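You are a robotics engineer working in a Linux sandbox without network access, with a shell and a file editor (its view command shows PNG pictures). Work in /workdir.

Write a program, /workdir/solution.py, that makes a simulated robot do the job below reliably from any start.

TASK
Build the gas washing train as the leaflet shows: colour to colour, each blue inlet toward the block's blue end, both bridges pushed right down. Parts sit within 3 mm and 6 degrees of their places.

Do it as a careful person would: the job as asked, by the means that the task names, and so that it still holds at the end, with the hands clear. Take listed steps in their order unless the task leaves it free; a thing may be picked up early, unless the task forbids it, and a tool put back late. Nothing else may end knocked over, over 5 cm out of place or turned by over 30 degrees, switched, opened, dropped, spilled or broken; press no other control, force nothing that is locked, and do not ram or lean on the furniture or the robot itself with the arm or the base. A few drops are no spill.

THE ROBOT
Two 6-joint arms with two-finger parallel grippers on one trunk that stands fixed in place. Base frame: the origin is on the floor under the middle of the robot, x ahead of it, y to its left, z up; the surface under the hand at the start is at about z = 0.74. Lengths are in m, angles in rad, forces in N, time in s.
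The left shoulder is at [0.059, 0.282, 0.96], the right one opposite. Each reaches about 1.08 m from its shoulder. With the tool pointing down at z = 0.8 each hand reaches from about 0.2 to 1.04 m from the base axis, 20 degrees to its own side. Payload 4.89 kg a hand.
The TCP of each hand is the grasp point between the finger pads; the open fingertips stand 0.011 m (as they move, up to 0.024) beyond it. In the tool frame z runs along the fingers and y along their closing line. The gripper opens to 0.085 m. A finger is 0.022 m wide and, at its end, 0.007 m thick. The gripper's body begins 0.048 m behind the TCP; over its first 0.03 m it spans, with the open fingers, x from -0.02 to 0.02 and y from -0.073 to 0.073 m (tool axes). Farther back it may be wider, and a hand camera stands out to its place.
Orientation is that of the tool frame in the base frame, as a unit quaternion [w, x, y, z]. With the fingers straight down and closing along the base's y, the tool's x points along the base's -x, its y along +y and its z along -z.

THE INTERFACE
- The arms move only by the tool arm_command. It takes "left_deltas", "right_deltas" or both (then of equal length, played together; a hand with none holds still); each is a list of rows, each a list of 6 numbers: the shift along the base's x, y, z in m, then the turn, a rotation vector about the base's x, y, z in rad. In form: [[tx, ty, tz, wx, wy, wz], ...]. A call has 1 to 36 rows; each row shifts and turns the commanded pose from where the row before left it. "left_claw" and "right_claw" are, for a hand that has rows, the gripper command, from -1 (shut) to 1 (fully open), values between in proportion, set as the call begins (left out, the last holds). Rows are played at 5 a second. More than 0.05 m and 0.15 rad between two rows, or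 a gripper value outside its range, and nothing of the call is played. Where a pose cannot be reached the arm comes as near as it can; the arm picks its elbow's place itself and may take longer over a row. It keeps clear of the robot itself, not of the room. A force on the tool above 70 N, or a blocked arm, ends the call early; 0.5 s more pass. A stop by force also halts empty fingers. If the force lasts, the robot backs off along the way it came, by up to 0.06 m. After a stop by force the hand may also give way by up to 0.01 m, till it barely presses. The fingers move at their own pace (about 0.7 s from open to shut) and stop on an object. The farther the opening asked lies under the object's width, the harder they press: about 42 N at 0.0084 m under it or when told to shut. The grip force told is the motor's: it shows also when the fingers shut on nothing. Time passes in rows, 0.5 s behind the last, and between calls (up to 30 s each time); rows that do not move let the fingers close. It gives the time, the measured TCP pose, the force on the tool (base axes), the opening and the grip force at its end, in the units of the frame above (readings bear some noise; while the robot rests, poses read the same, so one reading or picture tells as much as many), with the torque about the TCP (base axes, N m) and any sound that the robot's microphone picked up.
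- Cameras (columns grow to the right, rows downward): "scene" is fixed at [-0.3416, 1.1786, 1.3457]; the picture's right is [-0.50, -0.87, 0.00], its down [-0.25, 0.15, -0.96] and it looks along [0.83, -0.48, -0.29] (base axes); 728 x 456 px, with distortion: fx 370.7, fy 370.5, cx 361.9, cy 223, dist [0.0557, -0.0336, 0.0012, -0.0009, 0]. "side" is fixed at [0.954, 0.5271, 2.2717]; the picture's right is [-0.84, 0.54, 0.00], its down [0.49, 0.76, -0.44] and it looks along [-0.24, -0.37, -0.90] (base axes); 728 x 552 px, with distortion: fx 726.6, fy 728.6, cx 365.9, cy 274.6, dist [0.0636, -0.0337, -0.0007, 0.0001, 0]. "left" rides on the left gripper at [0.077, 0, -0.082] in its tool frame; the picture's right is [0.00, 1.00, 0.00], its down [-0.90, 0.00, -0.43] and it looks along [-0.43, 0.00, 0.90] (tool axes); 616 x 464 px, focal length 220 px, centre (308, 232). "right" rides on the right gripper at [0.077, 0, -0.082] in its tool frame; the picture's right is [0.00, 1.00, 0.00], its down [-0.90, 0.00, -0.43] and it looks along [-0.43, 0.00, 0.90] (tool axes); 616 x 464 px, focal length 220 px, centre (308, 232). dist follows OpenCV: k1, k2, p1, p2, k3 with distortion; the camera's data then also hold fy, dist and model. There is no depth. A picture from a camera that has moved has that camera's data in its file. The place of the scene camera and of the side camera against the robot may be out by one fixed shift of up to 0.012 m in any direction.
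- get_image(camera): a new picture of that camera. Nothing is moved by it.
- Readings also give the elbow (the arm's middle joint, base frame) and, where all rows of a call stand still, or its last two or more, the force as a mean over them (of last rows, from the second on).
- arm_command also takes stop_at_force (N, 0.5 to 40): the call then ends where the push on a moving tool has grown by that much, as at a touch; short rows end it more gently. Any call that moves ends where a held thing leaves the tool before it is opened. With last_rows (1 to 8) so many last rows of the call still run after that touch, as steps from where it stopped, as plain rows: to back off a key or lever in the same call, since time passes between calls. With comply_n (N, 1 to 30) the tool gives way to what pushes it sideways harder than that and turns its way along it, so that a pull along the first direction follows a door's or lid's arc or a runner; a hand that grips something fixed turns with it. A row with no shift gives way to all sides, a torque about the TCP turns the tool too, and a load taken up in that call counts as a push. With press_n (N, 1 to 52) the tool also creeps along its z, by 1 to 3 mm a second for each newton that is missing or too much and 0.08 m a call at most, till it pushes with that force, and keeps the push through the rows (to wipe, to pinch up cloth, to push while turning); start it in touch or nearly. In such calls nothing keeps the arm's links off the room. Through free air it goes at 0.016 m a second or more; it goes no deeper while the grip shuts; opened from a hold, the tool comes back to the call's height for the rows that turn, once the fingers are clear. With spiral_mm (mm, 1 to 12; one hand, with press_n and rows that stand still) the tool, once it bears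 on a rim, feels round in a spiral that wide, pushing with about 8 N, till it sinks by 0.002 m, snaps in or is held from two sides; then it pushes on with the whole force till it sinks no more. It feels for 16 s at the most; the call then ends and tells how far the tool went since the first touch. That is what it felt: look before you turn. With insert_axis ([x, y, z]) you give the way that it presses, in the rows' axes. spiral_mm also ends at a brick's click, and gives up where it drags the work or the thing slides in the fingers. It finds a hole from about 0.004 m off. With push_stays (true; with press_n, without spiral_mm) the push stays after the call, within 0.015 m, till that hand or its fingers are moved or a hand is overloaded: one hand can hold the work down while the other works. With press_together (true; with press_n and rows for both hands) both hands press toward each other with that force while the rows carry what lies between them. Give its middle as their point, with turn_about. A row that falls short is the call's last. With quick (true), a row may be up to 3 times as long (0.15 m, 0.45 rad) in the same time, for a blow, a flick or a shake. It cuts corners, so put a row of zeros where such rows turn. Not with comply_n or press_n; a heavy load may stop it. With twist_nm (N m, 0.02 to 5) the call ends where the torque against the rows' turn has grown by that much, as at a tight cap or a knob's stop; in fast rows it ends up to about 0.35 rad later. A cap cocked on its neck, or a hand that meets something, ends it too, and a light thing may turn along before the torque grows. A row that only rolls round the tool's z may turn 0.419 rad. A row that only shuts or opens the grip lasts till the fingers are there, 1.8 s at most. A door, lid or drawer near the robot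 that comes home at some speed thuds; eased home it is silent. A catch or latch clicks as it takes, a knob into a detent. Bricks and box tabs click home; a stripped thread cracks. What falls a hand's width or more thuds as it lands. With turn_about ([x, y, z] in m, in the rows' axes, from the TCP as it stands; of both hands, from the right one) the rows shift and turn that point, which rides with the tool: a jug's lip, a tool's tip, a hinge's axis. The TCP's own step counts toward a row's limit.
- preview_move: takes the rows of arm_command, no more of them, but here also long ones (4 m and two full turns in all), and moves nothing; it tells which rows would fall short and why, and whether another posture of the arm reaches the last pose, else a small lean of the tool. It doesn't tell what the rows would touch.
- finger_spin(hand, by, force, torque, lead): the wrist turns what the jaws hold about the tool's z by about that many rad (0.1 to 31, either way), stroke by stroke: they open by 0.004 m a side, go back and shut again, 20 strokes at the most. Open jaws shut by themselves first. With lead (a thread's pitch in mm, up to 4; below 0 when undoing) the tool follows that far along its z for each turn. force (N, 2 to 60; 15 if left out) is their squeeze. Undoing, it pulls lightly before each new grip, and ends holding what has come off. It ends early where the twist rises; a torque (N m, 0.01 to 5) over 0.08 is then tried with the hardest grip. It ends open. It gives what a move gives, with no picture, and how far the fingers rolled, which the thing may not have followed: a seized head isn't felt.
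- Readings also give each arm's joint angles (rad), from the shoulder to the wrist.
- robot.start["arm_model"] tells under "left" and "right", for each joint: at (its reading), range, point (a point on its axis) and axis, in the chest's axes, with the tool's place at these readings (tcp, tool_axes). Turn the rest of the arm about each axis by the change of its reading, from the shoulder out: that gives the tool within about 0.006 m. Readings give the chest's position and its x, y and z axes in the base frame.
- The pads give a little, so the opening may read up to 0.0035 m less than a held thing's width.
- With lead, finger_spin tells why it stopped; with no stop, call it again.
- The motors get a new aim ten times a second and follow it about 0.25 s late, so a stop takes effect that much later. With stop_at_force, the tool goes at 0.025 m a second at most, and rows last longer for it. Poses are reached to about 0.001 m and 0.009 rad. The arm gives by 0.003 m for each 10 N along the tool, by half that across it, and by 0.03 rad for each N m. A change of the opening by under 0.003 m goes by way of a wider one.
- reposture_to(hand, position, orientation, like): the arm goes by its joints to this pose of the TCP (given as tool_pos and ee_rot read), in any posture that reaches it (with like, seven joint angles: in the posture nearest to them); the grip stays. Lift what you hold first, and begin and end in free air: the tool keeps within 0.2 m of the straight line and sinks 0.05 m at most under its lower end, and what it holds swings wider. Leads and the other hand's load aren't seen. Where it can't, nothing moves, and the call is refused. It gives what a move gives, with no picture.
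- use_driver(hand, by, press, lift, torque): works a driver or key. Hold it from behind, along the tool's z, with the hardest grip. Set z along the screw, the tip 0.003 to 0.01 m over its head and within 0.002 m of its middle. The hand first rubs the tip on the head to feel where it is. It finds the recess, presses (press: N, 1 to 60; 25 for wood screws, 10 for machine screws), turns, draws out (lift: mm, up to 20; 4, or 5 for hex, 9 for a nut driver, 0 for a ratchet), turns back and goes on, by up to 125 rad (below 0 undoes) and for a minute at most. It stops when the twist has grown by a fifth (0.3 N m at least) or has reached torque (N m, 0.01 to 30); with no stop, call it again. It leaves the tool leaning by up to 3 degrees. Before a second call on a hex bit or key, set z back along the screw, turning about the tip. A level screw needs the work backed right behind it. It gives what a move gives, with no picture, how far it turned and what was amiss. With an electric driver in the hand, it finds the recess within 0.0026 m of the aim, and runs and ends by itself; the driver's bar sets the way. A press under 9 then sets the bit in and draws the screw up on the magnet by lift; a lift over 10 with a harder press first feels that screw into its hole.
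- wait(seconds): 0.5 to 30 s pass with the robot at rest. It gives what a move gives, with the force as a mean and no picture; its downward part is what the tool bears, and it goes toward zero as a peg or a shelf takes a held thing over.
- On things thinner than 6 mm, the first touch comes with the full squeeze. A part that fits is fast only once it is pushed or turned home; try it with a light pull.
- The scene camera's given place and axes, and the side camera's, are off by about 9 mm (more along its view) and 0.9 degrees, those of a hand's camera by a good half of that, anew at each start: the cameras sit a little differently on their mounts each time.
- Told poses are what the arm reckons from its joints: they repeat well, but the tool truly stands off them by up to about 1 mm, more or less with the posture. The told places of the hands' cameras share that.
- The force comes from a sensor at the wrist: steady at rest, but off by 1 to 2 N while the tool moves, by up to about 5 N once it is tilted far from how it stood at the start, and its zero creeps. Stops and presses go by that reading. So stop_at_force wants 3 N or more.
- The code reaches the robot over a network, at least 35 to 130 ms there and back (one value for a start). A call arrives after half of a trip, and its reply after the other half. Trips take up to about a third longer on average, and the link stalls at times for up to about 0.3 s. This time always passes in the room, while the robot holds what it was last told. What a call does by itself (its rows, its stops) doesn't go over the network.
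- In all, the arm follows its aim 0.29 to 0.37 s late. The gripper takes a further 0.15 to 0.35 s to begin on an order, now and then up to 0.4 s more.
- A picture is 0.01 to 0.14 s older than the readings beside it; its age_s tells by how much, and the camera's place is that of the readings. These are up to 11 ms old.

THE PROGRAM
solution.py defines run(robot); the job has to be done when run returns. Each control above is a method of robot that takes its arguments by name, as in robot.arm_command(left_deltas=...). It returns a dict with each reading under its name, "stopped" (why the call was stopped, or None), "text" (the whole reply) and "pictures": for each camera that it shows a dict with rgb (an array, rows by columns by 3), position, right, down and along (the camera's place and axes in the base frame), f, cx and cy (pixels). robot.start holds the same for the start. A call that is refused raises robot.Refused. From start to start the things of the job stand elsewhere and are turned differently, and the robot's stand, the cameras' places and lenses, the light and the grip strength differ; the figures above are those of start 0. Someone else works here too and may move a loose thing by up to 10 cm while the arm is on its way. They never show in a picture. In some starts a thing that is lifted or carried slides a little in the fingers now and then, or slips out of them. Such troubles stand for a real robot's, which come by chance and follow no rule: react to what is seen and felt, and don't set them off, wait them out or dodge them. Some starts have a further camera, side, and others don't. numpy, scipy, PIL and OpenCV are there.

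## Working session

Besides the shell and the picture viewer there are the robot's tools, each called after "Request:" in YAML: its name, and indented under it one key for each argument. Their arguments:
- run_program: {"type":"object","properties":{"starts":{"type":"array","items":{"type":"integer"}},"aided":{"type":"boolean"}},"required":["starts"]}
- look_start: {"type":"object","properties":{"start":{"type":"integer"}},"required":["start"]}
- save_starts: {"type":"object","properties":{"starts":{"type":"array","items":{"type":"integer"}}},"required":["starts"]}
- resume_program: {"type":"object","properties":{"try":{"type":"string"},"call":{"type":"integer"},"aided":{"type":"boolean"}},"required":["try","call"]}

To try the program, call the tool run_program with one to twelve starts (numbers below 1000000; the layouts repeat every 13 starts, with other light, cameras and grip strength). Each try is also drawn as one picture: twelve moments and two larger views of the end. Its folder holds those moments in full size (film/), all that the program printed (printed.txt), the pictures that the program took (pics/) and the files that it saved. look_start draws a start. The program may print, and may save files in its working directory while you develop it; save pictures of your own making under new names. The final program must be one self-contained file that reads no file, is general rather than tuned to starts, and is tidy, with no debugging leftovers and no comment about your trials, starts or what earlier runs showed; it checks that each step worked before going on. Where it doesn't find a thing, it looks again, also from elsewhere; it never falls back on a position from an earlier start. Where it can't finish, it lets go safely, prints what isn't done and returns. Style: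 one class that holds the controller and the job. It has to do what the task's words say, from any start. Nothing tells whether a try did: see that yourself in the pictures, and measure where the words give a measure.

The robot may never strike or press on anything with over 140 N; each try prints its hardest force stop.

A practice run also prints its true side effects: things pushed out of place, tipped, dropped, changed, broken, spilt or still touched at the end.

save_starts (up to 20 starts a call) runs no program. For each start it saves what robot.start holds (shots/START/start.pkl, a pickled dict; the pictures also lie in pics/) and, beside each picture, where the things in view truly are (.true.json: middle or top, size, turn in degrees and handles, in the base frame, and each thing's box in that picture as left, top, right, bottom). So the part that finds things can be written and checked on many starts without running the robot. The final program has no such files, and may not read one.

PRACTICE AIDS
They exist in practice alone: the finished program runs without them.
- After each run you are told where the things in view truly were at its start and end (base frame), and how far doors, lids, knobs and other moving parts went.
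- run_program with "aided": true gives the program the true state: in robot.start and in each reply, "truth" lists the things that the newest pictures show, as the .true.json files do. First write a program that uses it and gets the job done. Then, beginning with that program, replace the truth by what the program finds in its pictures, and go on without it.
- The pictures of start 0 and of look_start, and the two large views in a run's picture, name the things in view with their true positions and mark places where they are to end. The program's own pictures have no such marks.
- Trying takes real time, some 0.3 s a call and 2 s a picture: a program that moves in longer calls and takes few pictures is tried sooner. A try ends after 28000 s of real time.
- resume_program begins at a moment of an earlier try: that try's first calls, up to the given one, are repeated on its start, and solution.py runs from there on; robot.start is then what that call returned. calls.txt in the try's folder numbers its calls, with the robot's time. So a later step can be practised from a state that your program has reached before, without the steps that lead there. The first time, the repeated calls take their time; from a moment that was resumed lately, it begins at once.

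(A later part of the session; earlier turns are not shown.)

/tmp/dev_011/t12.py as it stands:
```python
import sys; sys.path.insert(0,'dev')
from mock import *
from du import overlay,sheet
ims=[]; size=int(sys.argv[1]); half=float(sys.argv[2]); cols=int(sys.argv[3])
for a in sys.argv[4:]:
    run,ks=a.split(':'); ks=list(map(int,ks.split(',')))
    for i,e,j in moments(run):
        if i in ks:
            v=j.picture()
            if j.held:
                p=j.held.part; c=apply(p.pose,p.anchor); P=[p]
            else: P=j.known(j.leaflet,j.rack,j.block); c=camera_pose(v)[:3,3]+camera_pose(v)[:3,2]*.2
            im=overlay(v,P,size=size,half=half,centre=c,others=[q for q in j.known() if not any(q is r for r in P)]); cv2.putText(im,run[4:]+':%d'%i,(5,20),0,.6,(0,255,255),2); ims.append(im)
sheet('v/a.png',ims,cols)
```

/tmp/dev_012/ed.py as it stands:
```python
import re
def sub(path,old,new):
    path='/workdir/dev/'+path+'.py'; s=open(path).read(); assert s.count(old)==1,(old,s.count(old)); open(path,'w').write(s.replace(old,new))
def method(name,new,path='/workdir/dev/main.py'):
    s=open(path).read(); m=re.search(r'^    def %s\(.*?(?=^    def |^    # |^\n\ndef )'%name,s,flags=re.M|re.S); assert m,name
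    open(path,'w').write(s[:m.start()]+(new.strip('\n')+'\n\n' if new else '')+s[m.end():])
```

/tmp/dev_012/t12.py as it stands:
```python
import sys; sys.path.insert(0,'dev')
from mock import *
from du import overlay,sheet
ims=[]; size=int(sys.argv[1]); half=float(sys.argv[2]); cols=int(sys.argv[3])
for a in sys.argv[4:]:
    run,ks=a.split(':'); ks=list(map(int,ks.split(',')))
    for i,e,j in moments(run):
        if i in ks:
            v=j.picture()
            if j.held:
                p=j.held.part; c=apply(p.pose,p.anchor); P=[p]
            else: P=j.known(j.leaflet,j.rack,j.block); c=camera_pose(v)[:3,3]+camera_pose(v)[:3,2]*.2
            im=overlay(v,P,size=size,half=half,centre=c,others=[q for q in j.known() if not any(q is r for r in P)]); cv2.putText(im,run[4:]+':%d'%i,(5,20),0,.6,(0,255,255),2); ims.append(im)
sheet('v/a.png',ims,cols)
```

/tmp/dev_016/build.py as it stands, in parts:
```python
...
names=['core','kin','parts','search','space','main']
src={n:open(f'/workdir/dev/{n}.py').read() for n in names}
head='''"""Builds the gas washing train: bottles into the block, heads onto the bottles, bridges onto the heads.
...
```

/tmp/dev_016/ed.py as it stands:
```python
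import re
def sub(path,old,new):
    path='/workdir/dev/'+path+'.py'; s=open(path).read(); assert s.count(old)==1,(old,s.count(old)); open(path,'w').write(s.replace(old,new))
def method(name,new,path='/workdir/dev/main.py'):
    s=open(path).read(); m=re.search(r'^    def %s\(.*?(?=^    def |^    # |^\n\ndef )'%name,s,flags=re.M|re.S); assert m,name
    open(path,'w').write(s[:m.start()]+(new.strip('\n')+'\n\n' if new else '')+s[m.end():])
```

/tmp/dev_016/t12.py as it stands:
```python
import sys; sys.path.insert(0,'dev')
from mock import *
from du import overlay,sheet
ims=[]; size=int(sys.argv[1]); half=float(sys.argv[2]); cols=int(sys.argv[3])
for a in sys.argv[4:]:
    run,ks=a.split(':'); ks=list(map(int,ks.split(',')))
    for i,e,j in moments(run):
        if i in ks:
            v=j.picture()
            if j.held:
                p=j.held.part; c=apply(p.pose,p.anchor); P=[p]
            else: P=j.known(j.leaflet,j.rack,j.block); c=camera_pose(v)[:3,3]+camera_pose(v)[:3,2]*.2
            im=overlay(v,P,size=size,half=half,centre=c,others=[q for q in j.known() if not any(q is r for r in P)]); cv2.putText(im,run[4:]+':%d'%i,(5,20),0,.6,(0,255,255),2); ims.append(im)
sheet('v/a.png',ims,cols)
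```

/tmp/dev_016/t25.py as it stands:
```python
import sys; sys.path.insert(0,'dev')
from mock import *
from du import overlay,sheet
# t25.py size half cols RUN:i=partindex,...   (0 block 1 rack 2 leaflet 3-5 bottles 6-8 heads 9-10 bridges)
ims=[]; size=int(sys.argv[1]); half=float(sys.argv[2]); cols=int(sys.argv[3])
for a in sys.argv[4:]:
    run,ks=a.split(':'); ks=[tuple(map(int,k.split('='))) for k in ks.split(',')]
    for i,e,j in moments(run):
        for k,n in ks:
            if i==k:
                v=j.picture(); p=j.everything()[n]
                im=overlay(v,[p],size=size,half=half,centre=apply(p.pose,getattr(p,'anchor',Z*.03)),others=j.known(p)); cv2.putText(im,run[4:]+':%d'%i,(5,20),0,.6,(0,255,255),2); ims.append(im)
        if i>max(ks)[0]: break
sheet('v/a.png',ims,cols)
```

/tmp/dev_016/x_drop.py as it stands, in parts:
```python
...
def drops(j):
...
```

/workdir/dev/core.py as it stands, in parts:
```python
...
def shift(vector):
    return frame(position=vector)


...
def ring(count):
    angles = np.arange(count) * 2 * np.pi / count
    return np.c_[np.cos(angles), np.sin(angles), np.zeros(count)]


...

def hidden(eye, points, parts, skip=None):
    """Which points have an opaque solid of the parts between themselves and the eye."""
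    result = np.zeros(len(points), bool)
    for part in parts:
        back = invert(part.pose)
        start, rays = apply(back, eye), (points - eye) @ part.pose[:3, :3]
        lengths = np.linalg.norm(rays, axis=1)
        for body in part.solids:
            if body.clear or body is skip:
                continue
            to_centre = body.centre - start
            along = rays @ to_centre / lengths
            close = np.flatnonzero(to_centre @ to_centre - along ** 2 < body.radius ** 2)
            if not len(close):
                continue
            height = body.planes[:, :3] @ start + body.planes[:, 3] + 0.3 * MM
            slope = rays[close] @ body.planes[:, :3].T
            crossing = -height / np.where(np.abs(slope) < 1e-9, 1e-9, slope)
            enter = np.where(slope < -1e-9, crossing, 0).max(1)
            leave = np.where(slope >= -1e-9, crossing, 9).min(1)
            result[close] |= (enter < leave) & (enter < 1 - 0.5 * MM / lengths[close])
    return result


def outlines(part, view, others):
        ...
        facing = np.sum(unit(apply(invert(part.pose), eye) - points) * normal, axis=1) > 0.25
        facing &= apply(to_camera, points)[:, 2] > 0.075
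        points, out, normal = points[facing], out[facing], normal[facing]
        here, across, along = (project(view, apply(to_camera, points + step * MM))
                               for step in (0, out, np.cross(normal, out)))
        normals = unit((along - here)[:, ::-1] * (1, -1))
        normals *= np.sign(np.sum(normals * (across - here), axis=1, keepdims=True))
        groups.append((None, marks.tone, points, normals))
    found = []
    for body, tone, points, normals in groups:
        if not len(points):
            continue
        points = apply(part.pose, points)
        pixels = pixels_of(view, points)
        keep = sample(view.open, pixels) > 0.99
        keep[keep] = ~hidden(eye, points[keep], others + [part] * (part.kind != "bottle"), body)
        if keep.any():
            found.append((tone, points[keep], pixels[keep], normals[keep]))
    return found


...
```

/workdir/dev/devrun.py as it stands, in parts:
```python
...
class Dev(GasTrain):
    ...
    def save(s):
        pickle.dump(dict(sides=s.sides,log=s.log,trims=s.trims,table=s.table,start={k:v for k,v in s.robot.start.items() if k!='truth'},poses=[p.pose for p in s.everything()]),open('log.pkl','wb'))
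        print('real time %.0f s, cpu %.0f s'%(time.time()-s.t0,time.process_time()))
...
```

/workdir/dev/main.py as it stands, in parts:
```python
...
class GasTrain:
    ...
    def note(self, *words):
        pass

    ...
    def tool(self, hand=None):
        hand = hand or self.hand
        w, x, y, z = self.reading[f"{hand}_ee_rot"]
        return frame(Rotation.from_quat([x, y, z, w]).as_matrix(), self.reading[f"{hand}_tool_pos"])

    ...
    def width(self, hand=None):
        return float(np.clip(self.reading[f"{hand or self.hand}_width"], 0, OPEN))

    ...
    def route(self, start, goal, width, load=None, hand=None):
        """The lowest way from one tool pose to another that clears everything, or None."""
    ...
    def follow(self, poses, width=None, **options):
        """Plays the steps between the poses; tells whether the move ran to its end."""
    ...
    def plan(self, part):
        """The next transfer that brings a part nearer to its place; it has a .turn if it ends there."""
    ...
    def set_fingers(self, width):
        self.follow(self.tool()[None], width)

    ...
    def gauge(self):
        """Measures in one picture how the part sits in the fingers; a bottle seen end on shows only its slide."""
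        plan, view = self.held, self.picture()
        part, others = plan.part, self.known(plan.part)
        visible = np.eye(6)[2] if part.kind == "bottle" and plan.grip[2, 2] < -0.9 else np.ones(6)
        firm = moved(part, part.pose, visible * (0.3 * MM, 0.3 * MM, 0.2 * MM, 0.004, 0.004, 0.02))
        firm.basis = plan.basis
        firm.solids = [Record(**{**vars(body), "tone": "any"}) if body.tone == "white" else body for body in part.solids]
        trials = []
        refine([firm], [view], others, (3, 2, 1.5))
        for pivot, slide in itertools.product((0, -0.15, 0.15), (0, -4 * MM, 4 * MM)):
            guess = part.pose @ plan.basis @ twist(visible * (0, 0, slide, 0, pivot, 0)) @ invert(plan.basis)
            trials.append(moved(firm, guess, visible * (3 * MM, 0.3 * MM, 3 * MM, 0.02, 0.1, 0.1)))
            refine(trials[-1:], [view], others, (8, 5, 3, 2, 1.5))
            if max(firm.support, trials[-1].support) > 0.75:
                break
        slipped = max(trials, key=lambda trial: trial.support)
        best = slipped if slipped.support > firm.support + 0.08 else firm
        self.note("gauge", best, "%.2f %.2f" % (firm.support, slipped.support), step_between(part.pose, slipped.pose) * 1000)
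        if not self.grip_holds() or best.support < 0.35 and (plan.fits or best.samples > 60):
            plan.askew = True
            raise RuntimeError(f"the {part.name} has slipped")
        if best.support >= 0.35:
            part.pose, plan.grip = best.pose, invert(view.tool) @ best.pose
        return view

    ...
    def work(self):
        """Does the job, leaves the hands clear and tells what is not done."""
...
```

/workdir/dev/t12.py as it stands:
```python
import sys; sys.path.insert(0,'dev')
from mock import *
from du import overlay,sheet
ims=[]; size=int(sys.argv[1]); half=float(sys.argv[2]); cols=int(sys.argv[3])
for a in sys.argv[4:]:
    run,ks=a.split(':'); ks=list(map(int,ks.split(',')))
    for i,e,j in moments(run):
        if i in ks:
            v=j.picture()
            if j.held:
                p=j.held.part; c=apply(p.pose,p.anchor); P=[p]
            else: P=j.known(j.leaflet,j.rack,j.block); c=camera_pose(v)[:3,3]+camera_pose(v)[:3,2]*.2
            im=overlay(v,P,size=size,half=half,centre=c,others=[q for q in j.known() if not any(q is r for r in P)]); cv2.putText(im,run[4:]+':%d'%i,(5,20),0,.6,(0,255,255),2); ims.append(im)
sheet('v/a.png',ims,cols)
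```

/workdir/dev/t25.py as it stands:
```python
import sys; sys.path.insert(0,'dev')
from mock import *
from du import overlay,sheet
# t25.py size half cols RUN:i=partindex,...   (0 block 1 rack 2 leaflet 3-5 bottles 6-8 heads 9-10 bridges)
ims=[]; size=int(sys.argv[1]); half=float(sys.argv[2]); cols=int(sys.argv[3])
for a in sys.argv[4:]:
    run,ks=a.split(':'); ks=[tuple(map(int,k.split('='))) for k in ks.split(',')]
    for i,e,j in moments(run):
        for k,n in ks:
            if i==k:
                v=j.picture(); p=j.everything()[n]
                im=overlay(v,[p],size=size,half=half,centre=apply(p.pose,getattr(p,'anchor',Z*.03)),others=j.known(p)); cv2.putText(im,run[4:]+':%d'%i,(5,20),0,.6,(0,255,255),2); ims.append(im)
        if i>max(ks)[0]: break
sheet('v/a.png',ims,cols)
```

```bash
cd /workdir; cat > dev/sumup.py <<'E'
import sys,re,glob
# one line a run: setbacks, contacts, retries, hardest force
for d in sorted(glob.glob(f'/workdir/runs/{sys.argv[1]}_*')):
    t=open(d+'/notes.txt').read()
    F=[float(sum(float(x)**2 for x in m.split(','))**.5) for m in re.findall(r' F \[([^\]]*)\]',t)]
    print(d.split('/')[-1],'plans',t.count('] PLAN'),'adjusts',t.count('ADJUST'),'presses',t.count('   left'),'Fmax %.0f'%max(F),'leant',t.count('leant'),'left hand',' left ' in ''.join(l[l.index('>'):] for l in t.split('\n') if 'PLAN' in l),
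      'sounds',re.findall(r'(thud|crack|click|shatter)',t),[(m[0],m[1][:40]) for m in re.findall(r'p(\d+) t\d+\] SETBACK (.*)',t)])
E
python3 dev/sumup.py 017; python3 dev/sumup.py 018; for s in 35 47; do grep -B7 -A6 SETBACK runs/018_start$s/notes.txt | sed 's/  */ /g' | cut -c1-165; echo; done
```

```text
017_start26 plans 10 adjusts 3 presses 11 Fmax 3 leant 0 left hand True sounds [] []
017_start27 plans 10 adjusts 1 presses 9 Fmax 3 leant 0 left hand True sounds [] []
017_start30 plans 8 adjusts 0 presses 8 Fmax 3 leant 0 left hand False sounds [] []
017_start31 plans 9 adjusts 1 presses 9 Fmax 4 leant 0 left hand False sounds [] [('50', 'the block has moved')]
017_start32 plans 9 adjusts 3 presses 11 Fmax 4 leant 0 left hand False sounds [] []
017_start35 plans 0 adjusts 0 presses 0 Fmax 2 leant 15 left hand False sounds [] [('14', 'the arm was stopped on its way'), ('22', 'the arm was stopped on its way'), ('30', 'the arm was stopped on its way'), ('38', 'the arm was stopped on its way'), ('46', 'the arm was stopped on its way')]
017_start36 plans 10 adjusts 2 presses 10 Fmax 3 leant 0 left hand False sounds [] [('58', 'the block has moved')]
017_start37 plans 8 adjusts 1 presses 9 Fmax 3 leant 0 left hand False sounds [] []
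018_start28 plans 8 adjusts 1 presses 9 Fmax 2 leant 0 left hand False sounds [] []
018_start29 plans 9 adjusts 1 presses 9 Fmax 2 leant 0 left hand False sounds [] []
018_start33 plans 8 adjusts 0 presses 9 Fmax 4 leant 0 left hand False sounds [] []
018_start35 plans 10 adjusts 0 presses 8 Fmax 4 leant 0 left hand True sounds [] [('95', 'the bridge has slipped')]
018_start38 plans 9 adjusts 0 presses 8 Fmax 2 leant 0 left hand False sounds [] []
018_start44 plans 9 adjusts 2 presses 11 Fmax 3 leant 0 left hand False sounds [] []
018_start47 plans 10 adjusts 1 presses 9 Fmax 4 leant 0 left hand False sounds [] [('58', 'the green head has slipped')]
018_start50 plans 9 adjusts 0 presses 10 Fmax 4 leant 0 left hand False sounds [] []
[239 p94 t574] block <block [ 647.1 -122.6 740. ] yaw -90.4 tilt 0.0 sup 1.00/66>
[239 p94 t574] host <yellow head [ 646.7 -122.1 854.3] yaw -90.1 tilt 0.0 sup 0.66/116> [ 0. -0.1 -0. -0. 0. -0.7]
[239 p94 t574] host <green head [ 647.4 -199.8 854.4] yaw -89.5 tilt 0.1 sup 0.44/43> [-0.1 -0. 0. -0. -0. -0. ]
[239 p94 t574] error [ 0.1 -0.3 0.6 -0.6 -6.1 9.4]
[241 p94 t580] move 20 5 [0.6494, -0.1486, 0.9455] F [0.7, -0.5, 1.1] w 0.0089 stopped in row 20 (left hand): the force on the tool changed by as much as was asked 
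[242 p94 t582] move 10 15 [0.6497, -0.1481, 0.9451] F [0.2, -1.1, 1.5] w 0.0089 stopped in row 10 (left hand): the force on the tool changed by as much as was asked 
[243 p95 t582] gauge <bridge [ 647.1 -160.8 892.4] yaw -89.9 tilt 1.0 sup 0.00/60> 0.00 0.00 [ 0.2 -0. 0. 0.1 -4.4 -0.1]
[243 p95 t582] SETBACK the bridge has slipped
[244 p95 t584] move 1 None [0.6497, -0.1482, 0.9451] F [0.3, -0.6, 0.8] w 0.0089 
[245 p95 t587] DELIVER None [ 656.7 -346.8 740. ] lean 0.8057
[250 p96 t606] move 35 3 [0.6448, -0.3449, 0.7959] F [1.1, 0.6, 1.2] w 0.0089 stopped in row 10 (left hand): the force on the tool changed by as much as was asked 
[260 p100 t628] standing <block [ 646.4 -122.4 740.1] yaw -90.4 tilt 0.0 sup 0.95/718>
[260 p100 t628] standing <rack [793.7 8.1 739.8] yaw -87.7 tilt 0.0 sup 0.98/863>
[268 p104 t643] standing <rack [793.8 8.2 739.7] yaw -87.7 tilt 0.0 sup 0.98/1803>

[134 p54 t338] measure <yellow head [ 665.8 -212.2 854.8] yaw -54.2 tilt 0.0 sup 0.87/268>
[138 p56 t348] measure <green head [850.6 124.3 756.3] yaw 128.9 tilt 84.4 sup 0.90/245>
[138 p56 t348] PLAN <green head [850.6 124.3 756.3] yaw 128.9 tilt 84.4 sup 0.00/0> right None 5.905 lean 0.6627 0.6974
[140 p57 t360] hover <green head [850.6 124.2 756.5] yaw 128.9 tilt 84.4 sup 0.85/137> [-0. -0.2 0.1 0.2 0.1 -0.1]
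[142 p57 t365] move 1 None [0.8699, 0.1546, 0.7892] F [-2.1, -1.7, 1.5] w 0.0076 
[144 p58 t367] gauge <green head [851. 123.6 776.1] yaw 129.3 tilt 84.2 sup 0.00/0> 0.00 0.00 [0. 0. 0. 0. 0. 0.]
[145 p58 t368] move 1 None [0.8698, 0.1547, 0.8081] F [-1.8, -1.6, 1.5] w 0 stopped in row 1 (right hand): the held thing left the tool 
[145 p58 t368] SETBACK the green head has slipped
[155 p62 t390] standing <block [ 665.4 -213.8 740.1] yaw -53.9 tilt 0.0 sup 0.98/732>
[155 p62 t390] standing <rack [697. -5.4 740. ] yaw -50.3 tilt 0.0 sup 1.00/923>
[163 p66 t407] standing <rack [697. -5.2 740. ] yaw -50.2 tilt 0.0 sup 0.99/1923>
[163 p66 t407] standing <leaflet [1029.8 -146.9 740. ] yaw -85.7 tilt 0.0 sup 0.98/351>
[163 p66 t407] bundled [ -2.7 1.6 8.9 -10.2 0.7 -6.1] [0.99, 0.99]
[163 p66 t407] found <green head [874.9 86. 755.6] yaw -31.2 tilt 80.5 sup 0.89/504>
```

```bash
cd /workdir; python3 dev/t12.py 380 110 4 018_start35:92,93,94,95,96 018_start47:58; cp v/a.png v/b.png; python3 dev/t25.py 380 110 4 018_start47:57=8; python3 -c "
import cv2
a=cv2.imread('v/a.png');b=cv2.imread('v/b.png');b[380:,760:1140]=a[:,:380];cv2.imwrite('v/a.png',b)"; grep -v "found\|standing\|  block\|  host" runs/018_start35/notes.txt | sed 's/  */ /g' | cut -c1-170 | awk '{n=substr($2,2)+0} n>=88&&n<=95'; python3 - <<'E'
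import pickle
D=pickle.load(open('/workdir/runs/018_start35/log.pkl','rb'))
for i in (92,93,94,95,96,97): print(i,[(t['centre'],t['tilt']) for t in D['log'][i]['reading']['truth'] if 'bridge' in t['name']])
E
```

```text
[226 p89 t536] measure <bridge [647.6 -85. 892.6] yaw -90.7 tilt 0.2 sup 0.95/154>
[230 p91 t546] measure <bridge [886.2 -19.9 748.3] yaw 48.3 tilt 16.5 sup 0.95/74>
[230 p91 t546] PLAN <bridge [886.2 -19.9 748.3] yaw 48.3 tilt 16.5 sup 0.00/0> left -8.351e-19 4.267 lean 0.5536 0.8005
[232 p92 t555] hover <bridge [886.2 -19.7 748.4] yaw 48.3 tilt 16.5 sup 0.87/70> [ 0.1 0.2 0. -0.1 0.2 0. ]
[234 p92 t560] move 1 None [0.8827, -0.0155, 0.803] F [0.1, 0.9, 0.7] w 0.0089 
[236 p93 t563] gauge <bridge [885.7 -19.6 781.8] yaw 48.6 tilt 16.1 sup 0.89/89> 0.89 0.90 [-0.4 1.5 -0.4 8.7 36.7 -6.9]
[236 p93 t563] DELIVER -8.351e-19 [ 646.9 -161. 892.9] lean 0.8052
[239 p94 t574] gauge <bridge [ 646.9 -160.6 912.2] yaw -89.8 tilt 0.4 sup 0.80/89> 0.80 0.80 [ 0.1 -0. -0.1 18. -4.3 5.5]
[239 p94 t574] error [ 0.1 -0.3 0.6 -0.6 -6.1 9.4]
[241 p94 t580] move 20 5 [0.6494, -0.1486, 0.9455] F [0.7, -0.5, 1.1] w 0.0089 stopped in row 20 (left hand): the force on the tool changed by as much as was asked 
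[242 p94 t582] move 10 15 [0.6497, -0.1481, 0.9451] F [0.2, -1.1, 1.5] w 0.0089 stopped in row 10 (left hand): the force on the tool changed by as much as was asked 
[243 p95 t582] gauge <bridge [ 647.1 -160.8 892.4] yaw -89.9 tilt 1.0 sup 0.00/60> 0.00 0.00 [ 0.2 -0. 0. 0.1 -4.4 -0.1]
[243 p95 t582] SETBACK the bridge has slipped
[244 p95 t584] move 1 None [0.6497, -0.1482, 0.9451] F [0.3, -0.6, 0.8] w 0.0089 
[245 p95 t587] DELIVER None [ 656.7 -346.8 740. ] lean 0.8057
92 [([0.647, -0.086, 0.915], 0), ([0.889, -0.015, 0.77], 17)]
93 [([0.647, -0.086, 0.915], 0), ([0.889, -0.015, 0.804], 17)]
94 [([0.647, -0.086, 0.915], 0), ([0.646, -0.162, 0.935], 1)]
95 [([0.647, -0.086, 0.915], 0), ([0.647, -0.162, 0.915], 1)]
96 [([0.647, -0.086, 0.915], 0), ([0.655, -0.348, 0.872], 4)]
97 [([0.647, -0.086, 0.915], 0), ([0.653, -0.347, 0.763], 0)]
```

View /workdir/v/a.png

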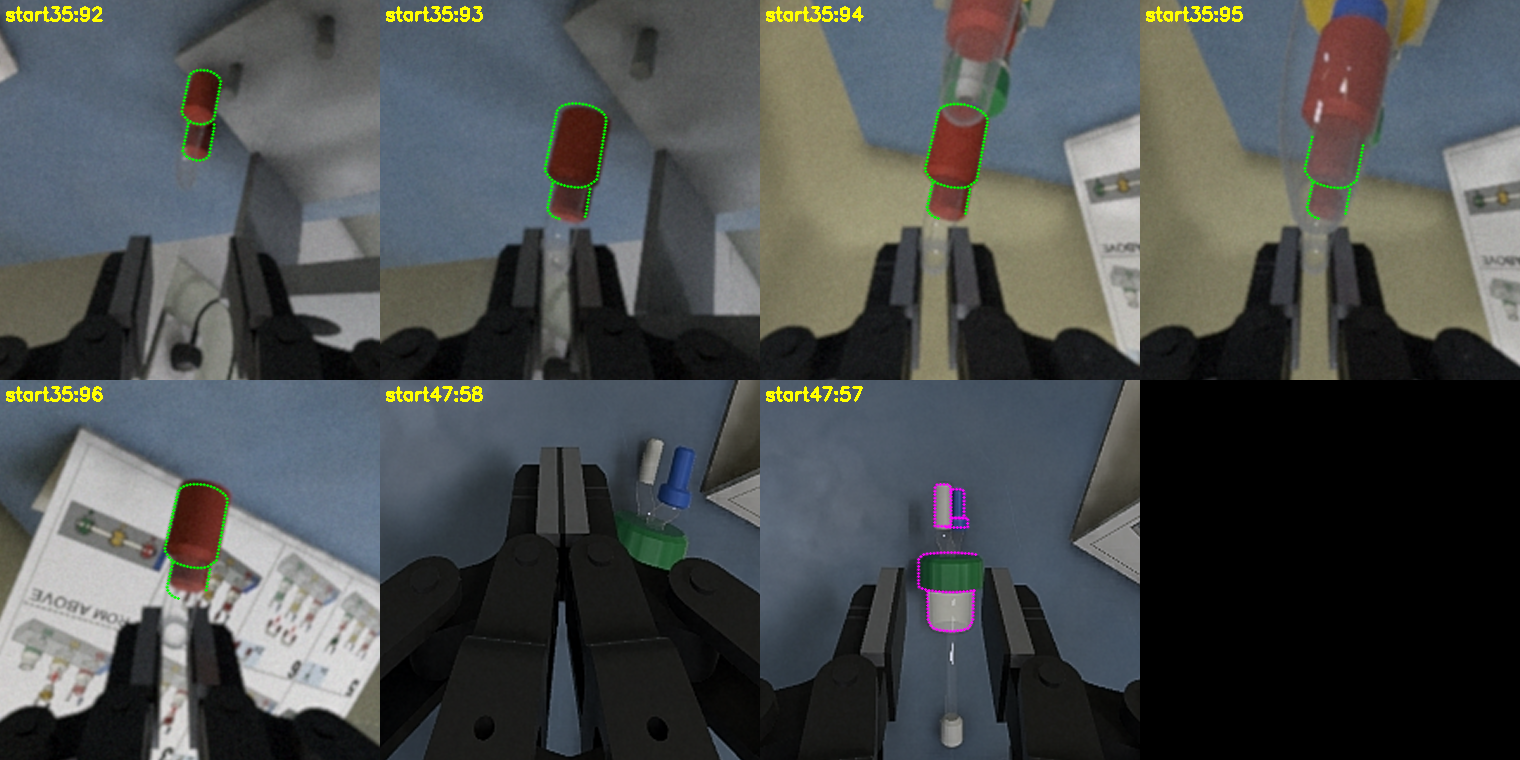

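```bash
cd /workdir; cat > dev/t34.py <<'E'
import sys,glob,re,collections
T=collections.defaultdict(list)
for f in sorted(glob.glob('/workdir/runs/01[1-9]*/notes.txt')+glob.glob('/workdir/runs/0[2-9]*/notes.txt')):
    L=open(f).read().split('\n'); name=None
    for k,l in enumerate(L):
        m=re.search(r'hover <([a-z ]+) ',l)
        if m:
            name=m[1].strip(); rest=[]
            for r in L[k+1:]:
                if 'measure' in r or 'hover' in r or 'standing' in r: break
                rest.append(r)
            w=[re.search(r' w (\S+)',r)[1] for r in rest if 'move 1 None' in r]
            if not w or float(w[0])==0: continue
            w=float(w[0])*1000; kind=name.split()[-1]
            g={'bottle':'body','head':'cap' if w>29 else 'plug' if w>18 else 'nipple' if w>7 else 'tube','bridge':'both' if w>40 else 'sleeve' if w>12 else 'bow'}[kind]
            bad=[r for r in rest if 'left the tool' in r or 'slipped' in r]
            T[kind,g].append((f.split('/')[3].replace('_start',':')+':'+re.search(r'p(\d+)',l)[1]+name[0],bool(bad)))
for k,v in T.items(): print(k,len(v),'bad',[a for a,b in v if b],'' if len(v)>25 else ['ok']+[a for a,b in v if not b])
E
python3 dev/t34.py
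```

```text
('bottle', 'body') 105 bad ['011:2:68g', '012:0:77y', '016:37:47y', '016:37:66g'] 
('head', 'nipple') 17 bad ['018:47:57g'] ['ok', '011:0:31r', '011:0:78g', '011:12:31r', '011:12:61g', '016:26:33r', '016:26:70g', '017:26:38r', '017:31:72g', '017:37:53y', '017:37:63g', '018:35:52r', '018:38:38r', '018:38:62g', '018:44:60g', '018:50:50y', '018:50:59g']
('head', 'cap') 115 bad ['011:12:48y', '012:3:54y'] 
('bridge', 'bow') 52 bad ['018:35:92b'] 
('head', 'tube') 6 bad [] ['ok', '012:1:94r', '012:1:125g', '013:1:75g', '016:34:54g', '017:32:52y', '018:35:47r']
('bridge', 'both') 3 bad [] ['ok', '016:26:113b', '017:26:107b', '017:26:112b']
('head', 'plug') 2 bad [] ['ok', '017:27:36r', '017:27:70g']
('bridge', 'sleeve') 1 bad [] ['ok', '017:30:72b']
```

```bash
cd /workdir; python3 - <<'E'
import sys; sys.path.insert(0,'/workdir/dev')
from ed import *
sub('core','''def hidden(eye, points, parts, skip=None):
    """Which points have an opaque solid of the parts between themselves and the eye."""''','''def hidden(eye, points, parts, skip=()):
    """Which points have a solid of the parts between themselves and the eye."""''')
sub('core','            if body.clear or body is skip:','            if any(body is other for other in skip):')
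sub('core','''others + [part] * (part.kind != "bottle"), body)''','''others + [part] * (part.kind != "bottle"), [body] + glass)''')
sub('core','''    found = []
    for body, tone, points, normals in groups:''','''    found, glass = [], [body for body in part.solids if body.clear]
    for body, tone, points, normals in groups:''')
sub('main','best.support < 0.35 and (plan.fits or best.samples > 60):','best.support < 0.35 and best.samples > (15 if plan.fits else 60):')
E
cat > dev/x_fault.py <<'E'

PATIENCE=9
class Faulty(Dev):
    """own test faults: drops at a share of the carry, and stale poses"""
    def __init__(s,robot):
        super().__init__(robot)
        import os,re
        start=int(re.search(r'start(\d+)',os.getcwd())[1]); r=np.random.default_rng(start)
        s.drops={int(r.integers(0,3)):r.uniform(.2,1),int(r.integers(3,6)):r.uniform(.2,1),int(r.integers(6,8)):r.uniform(.2,1)}
        k=int(r.integers(0,8)); s.stale={k:r.uniform(.015,.1)*ring(360)[r.integers(360)]}; s.delivering=False
        s.note('FAULTS',s.drops,s.stale)
    def number(s,p): return [q is p for q in s.loose].index(True)
    def deliver(s):
        s.delivering=True
        try: super().deliver()
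        finally: s.delivering=False
    def travel(s,goal,width=None):
        if s.held and s.delivering and s.number(s.held.part) in s.drops:
            share=s.drops.pop(s.number(s.held.part)); poses=s.route(s.tool(),goal,s.width(),s.held)
            if poses is not None:
                n=max(int(len(poses)*share),2); s.follow(poses[:n]); s.note('DROP',s.held.part.name,share,(s.tool()@s.held.grip)[:3,3]*1000)
                s.set_fingers(s.held.width+.012); s.set_fingers(0)
                raise RuntimeError('test drop')
        super().travel(goal,width)
    def fetch(s,part):
        if s.number(part) in s.stale:
            part.pose=shift(s.stale.pop(s.number(part)))@part.pose; s.note('STALE',part)
        super().fetch(part)
def run(robot):
    j=Faulty(robot)
    try: j.work()
    except Exception as e: j.note(traceback.format_exc()); print('EXC',repr(e))
    j.save()
E
python3 dev/t29.py 016_start{34,32} 2>&1 | sed 's/  */ /g; s/\[ /[/g'; python3 dev/build.py dev dev/x_fault.py
```

```text
start34 rh33 [0.1 0.5 0.6]/1 t+0.2 s0.92; rh41 [0.8 -0.7 0.9]/2 t+0.0 s0.86; yh43 [-0.2 -0.8 1.1]/2 t+0.9 s0.85; yh51 [0.1 -0.9 1. ]/2 t+0.0 s0.86; gh53 [-0. -0.6 1.3]/2 t+0.4 s0.90; gh58 [-0.4 -0.7 1.3]/2 t+0.0 s0.89; gh67 [-1.4 -0. 1.1]/2 t+0.0 s0.83; gh73 [-0.1 -1.1 0.8]/2 t+0.0 s0.87; bb75 [0.4 -0.8 0.7]/1 t+0.2 s0.98; bb82 [-0.1 -0.8 0.7]/2 t+0.1 s0.89; bb84 [1. 0.1 0.7]/2 t+0.5 s0.95; bb91 [-0.5 -0.2 0.9]/2 t+0.1 s0.99
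start32 HOVER yb19 0.83/23 (was 0.00); rh47 [0.4 -0.7 0.4]/4 t+0.9 s0.91; rh52 [-0. 0.2 0.9]/4 t-0.5 s0.90; rh59 [0.7 -1. 0.6]/3 t+0.0 s0.78; rh65 [0.1 -1.2 0.4]/3 t+0.0 s0.81; yh67 [0.5 -0.7 1.6]/4 t+1.0 s0.75; yh78 [0.5 -0.7 2.2]/4 t+1.6 s0.76; yh89 [-0.6 -0.8 1.7]/4 t+1.1 s0.79; yh101 [-0.9 -0.8 1.8]/4 t+1.3 s0.88
1951 lines; longest 290
```

```bash
cd /workdir && ls -la . dev | head -100 && wc -l dev/*.py | tail -60 && cat dev/x_fault.py && cat dev/build.py
```

```text
.:
total 144
drwxr-xr-x  8 agent agent   4096 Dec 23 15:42 .
drwxr-xr-x 22 root  root    4096 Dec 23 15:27 ..
drwxr-xr-x  3 agent agent   4096 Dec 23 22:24 dev
drwxr-xr-x  2 agent agent   4096 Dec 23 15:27 pics
drwxr-xr-x 60 agent agent   4096 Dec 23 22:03 runs
drwxr-xr-x 35 agent agent   4096 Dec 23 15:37 shots
-rw-r--r--  1 agent agent    839 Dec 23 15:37 sidecrop.py
-rw-r--r--  1 agent agent 105944 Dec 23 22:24 solution.py
drwxr-xr-x  3 agent agent   4096 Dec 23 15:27 start0
drwxr-xr-x  2 agent agent   4096 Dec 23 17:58 v

dev:
total 324
drwxr-xr-x 3 agent agent  4096 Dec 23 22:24 .
drwxr-xr-x 8 agent agent  4096 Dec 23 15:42 ..
drwxr-xr-x 2 agent agent  4096 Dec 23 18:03 __pycache__
-rw-r--r-- 1 agent agent  2068 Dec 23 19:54 build.py
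-rw-r--r-- 1 agent agent 14024 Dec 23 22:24 core.py
-rw-r--r-- 1 agent agent  2762 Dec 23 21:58 devrun.py
-rw-r--r-- 1 agent agent  4712 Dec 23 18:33 du.py
-rw-r--r-- 1 agent agent   444 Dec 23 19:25 ed.py
-rw-r--r-- 1 agent agent  1126 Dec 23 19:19 fin.py
-rw-r--r-- 1 agent agent  3376 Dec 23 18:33 kin.py
-rw-r--r-- 1 agent agent 54611 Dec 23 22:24 main.py
-rw-r--r-- 1 agent agent  4111 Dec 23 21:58 mock.py
-rw-r--r-- 1 agent agent   427 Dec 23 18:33 models0.py
-rw-r--r-- 1 agent agent   646 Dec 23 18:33 mont.py
-rwxr-xr-x 1 agent agent   250 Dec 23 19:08 n.sh
-rw-r--r-- 1 agent agent  6253 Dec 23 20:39 parts.py
-rw-r--r-- 1 agent agent 11488 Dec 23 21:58 search.py
-rw-r--r-- 1 agent agent 11443 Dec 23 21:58 space.py
-rw-r--r-- 1 agent agent   651 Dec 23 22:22 sumup.py
-rw-r--r-- 1 agent agent   869 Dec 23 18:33 t1.py
-rw-r--r-- 1 agent agent   748 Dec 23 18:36 t10.py
-rw-r--r-- 1 agent agent   625 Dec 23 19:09 t11.py
-rw-r--r-- 1 agent agent   726 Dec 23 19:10 t12.py
-rw-r--r-- 1 agent agent   985 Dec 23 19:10 t13.py
-rw-r--r-- 1 agent agent  1674 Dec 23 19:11 t14.py
-rw-r--r-- 1 agent agent  1111 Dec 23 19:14 t15.py
-rw-r--r-- 1 agent agent   564 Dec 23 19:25 t16.py
-rw-r--r-- 1 agent agent   413 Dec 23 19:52 t17.py
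-rw-r--r-- 1 agent agent   377 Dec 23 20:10 t18.py
-rw-r--r-- 1 agent agent  1171 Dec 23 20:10 t19.py
-rw-r--r-- 1 agent agent   594 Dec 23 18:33 t2.py
-rw-r--r-- 1 agent agent  1487 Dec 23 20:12 t20.py
-rw-r--r-- 1 agent agent  3249 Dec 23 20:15 t21.py
-rw-r--r-- 1 agent agent   765 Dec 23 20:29 t22.py
-rw-r--r-- 1 agent agent  1568 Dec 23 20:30 t23.py
-rw-r--r-- 1 agent agent  2010 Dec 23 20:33 t24.py
-rw-r--r-- 1 agent agent   753 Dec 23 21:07 t25.py
-rw-r--r-- 1 agent agent   662 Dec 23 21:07 t26.py
-rw-r--r-- 1 agent agent  2946 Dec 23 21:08 t27.py
-rw-r--r-- 1 agent agent  1464 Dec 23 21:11 t28.py
-rw-r--r-- 1 agent agent  1759 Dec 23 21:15 t29.py
-rw-r--r-- 1 agent agent   962 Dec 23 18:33 t3.py
-rw-r--r-- 1 agent agent   960 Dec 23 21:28 t30.py
-rw-r--r-- 1 agent agent   615 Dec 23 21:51 t31.py
-rw-r--r-- 1 agent agent   594 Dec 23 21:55 t32.py
-rw-r--r-- 1 agent agent   796 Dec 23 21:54 t33.py
-rw-r--r-- 1 agent agent  1145 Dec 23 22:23 t34.py
-rw-r--r-- 1 agent agent  1733 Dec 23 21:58 t4.py
-rw-r--r-- 1 agent agent   669 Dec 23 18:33 t5.py
-rw-r--r-- 1 agent agent  1182 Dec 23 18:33 t6.py
-rw-r--r-- 1 agent agent  1794 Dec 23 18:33 t7.py
-rw-r--r-- 1 agent agent   711 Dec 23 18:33 t8.py
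-rw-r--r-- 1 agent agent   452 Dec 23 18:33 t9.py
-rw-r--r-- 1 agent agent   580 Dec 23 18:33 truth.py
-rw-r--r-- 1 agent agent  2415 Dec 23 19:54 x_drop.py
-rw-r--r-- 1 agent agent  1593 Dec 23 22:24 x_fault.py
-rw-r--r-- 1 agent agent  1041 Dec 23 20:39 x_prev.py
-rw-r--r-- 1 agent agent  3139 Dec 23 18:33 xl.py
    36 dev/build.py
   310 dev/core.py
    45 dev/devrun.py
    82 dev/du.py
     6 dev/ed.py
    22 dev/fin.py
    63 dev/kin.py
   956 dev/main.py
    75 dev/mock.py
     7 dev/models0.py
    12 dev/mont.py
   108 dev/parts.py
   204 dev/search.py
   212 dev/space.py
     7 dev/sumup.py
    18 dev/t1.py
    16 dev/t10.py
    12 dev/t11.py
    14 dev/t12.py
    17 dev/t13.py
    28 dev/t14.py
    18 dev/t15.py
    10 dev/t16.py
    11 dev/t17.py
     8 dev/t18.py
    21 dev/t19.py
    10 dev/t2.py
    24 dev/t20.py
    56 dev/t21.py
    13 dev/t22.py
    26 dev/t23.py
    32 dev/t24.py
    14 dev/t25.py
    15 dev/t26.py
    49 dev/t27.py
    25 dev/t28.py
    22 dev/t29.py
    17 dev/t3.py
    16 dev/t30.py
    13 dev/t31.py
     8 dev/t32.py
    13 dev/t33.py
    18 dev/t34.py
    28 dev/t4.py
    13 dev/t5.py
    23 dev/t6.py
    25 dev/t7.py
    16 dev/t8.py
    13 dev/t9.py
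    10 dev/truth.py
    39 dev/x_drop.py
    33 dev/x_fault.py
    19 dev/x_prev.py
    49 dev/xl.py
  2957 total

PATIENCE=9
class Faulty(Dev):
    """own test faults: drops at a share of the carry, and stale poses"""
    def __init__(s,robot):
        super().__init__(robot)
        import os,re
        start=int(re.search(r'start(\d+)',os.getcwd())[1]); r=np.random.default_rng(start)
        s.drops={int(r.integers(0,3)):r.uniform(.2,1),int(r.integers(3,6)):r.uniform(.2,1),int(r.integers(6,8)):r.uniform(.2,1)}
        k=int(r.integers(0,8)); s.stale={k:r.uniform(.015,.1)*ring(360)[r.integers(360)]}; s.delivering=False
        s.note('FAULTS',s.drops,s.stale)
    def number(s,p): return [q is p for q in s.loose].index(True)
    def deliver(s):
        s.delivering=True
        try: super().deliver()
        finally: s.delivering=False
    def travel(s,goal,width=None):
        if s.held and s.delivering and s.number(s.held.part) in s.drops:
            share=s.drops.pop(s.number(s.held.part)); poses=s.route(s.tool(),goal,s.width(),s.held)
            if poses is not None:
                n=max(int(len(poses)*share),2); s.follow(poses[:n]); s.note('DROP',s.held.part.name,share,(s.tool()@s.held.grip)[:3,3]*1000)
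                s.set_fingers(s.held.width+.012); s.set_fingers(0)
                raise RuntimeError('test drop')
        super().travel(goal,width)
    def fetch(s,part):
        if s.number(part) in s.stale:
            part.pose=shift(s.stale.pop(s.number(part)))@part.pose; s.note('STALE',part)
        super().fetch(part)
def run(robot):
    j=Faulty(robot)
    try: j.work()
    except Exception as e: j.note(traceback.format_exc()); print('EXC',repr(e))
    j.save()
"""dev/build.py [dev]: writes solution.py, either the single-file program or a frozen copy with logging."""
import ast,re,sys
names=['core','kin','parts','search','space','main']
src={n:open(f'/workdir/dev/{n}.py').read() for n in names}
head='''"""Builds the gas washing train: bottles into the block, heads onto the bottles, bridges onto the heads.

Every thing is a small model of convex pieces. Its pose is found by fitting the model's outline to pictures of
the hand cameras; grips and ways are chosen against the same models, and each step is measured afterwards.
"""
import functools
import itertools
from types import SimpleNamespace as Record

import cv2
import numpy as np
from scipy import ndimage
from scipy.spatial import ConvexHull
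from scipy.spatial.transform import Rotation
'''
titles={'core':'Poses, shapes and edge fitting','kin':'Arm kinematics','parts':'Models of the things','search':'Searching pictures','space':'Gripper shape, clearance and grips','main':'The robot and the job'}
body=''
for n in names:
    t=re.sub(r'^(import|from) .*\n','',src[n],flags=re.M).strip('\n')
    body+=f'\n\n# {titles[n]}\n\n'+('\n' if t.startswith(('def ','class ')) else '')+t+'\n'
text=head+body
if 'dev' in sys.argv:
    d=re.sub(r'^(from main import \*|import main)\n','',open('/workdir/dev/devrun.py').read(),flags=re.M).replace('main.PATIENCE','PATIENCE')
    text+='\n'+d+'\ndef run(robot): develop(robot)\n'+''.join(open(a).read() for a in sys.argv[2:])
else:
    lines=text.split('\n'); drop=set()
    for node in ast.walk(ast.parse(text)):
        if isinstance(node,ast.Expr) and isinstance(node.value,ast.Call) and getattr(node.value.func,'attr','')=='note': drop|=set(range(node.lineno-1,node.end_lineno))
        if isinstance(node,ast.FunctionDef) and node.name=='note': drop|=set(range(node.lineno-1,node.end_lineno+1))
    text='\n'.join(l for i,l in enumerate(lines) if i not in drop)
compile(text,'solution.py','exec')
open('/workdir/solution.py','w').write(text); print(len(text.split('\n')),'lines; longest',max(map(len,text.split('\n'))))
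```

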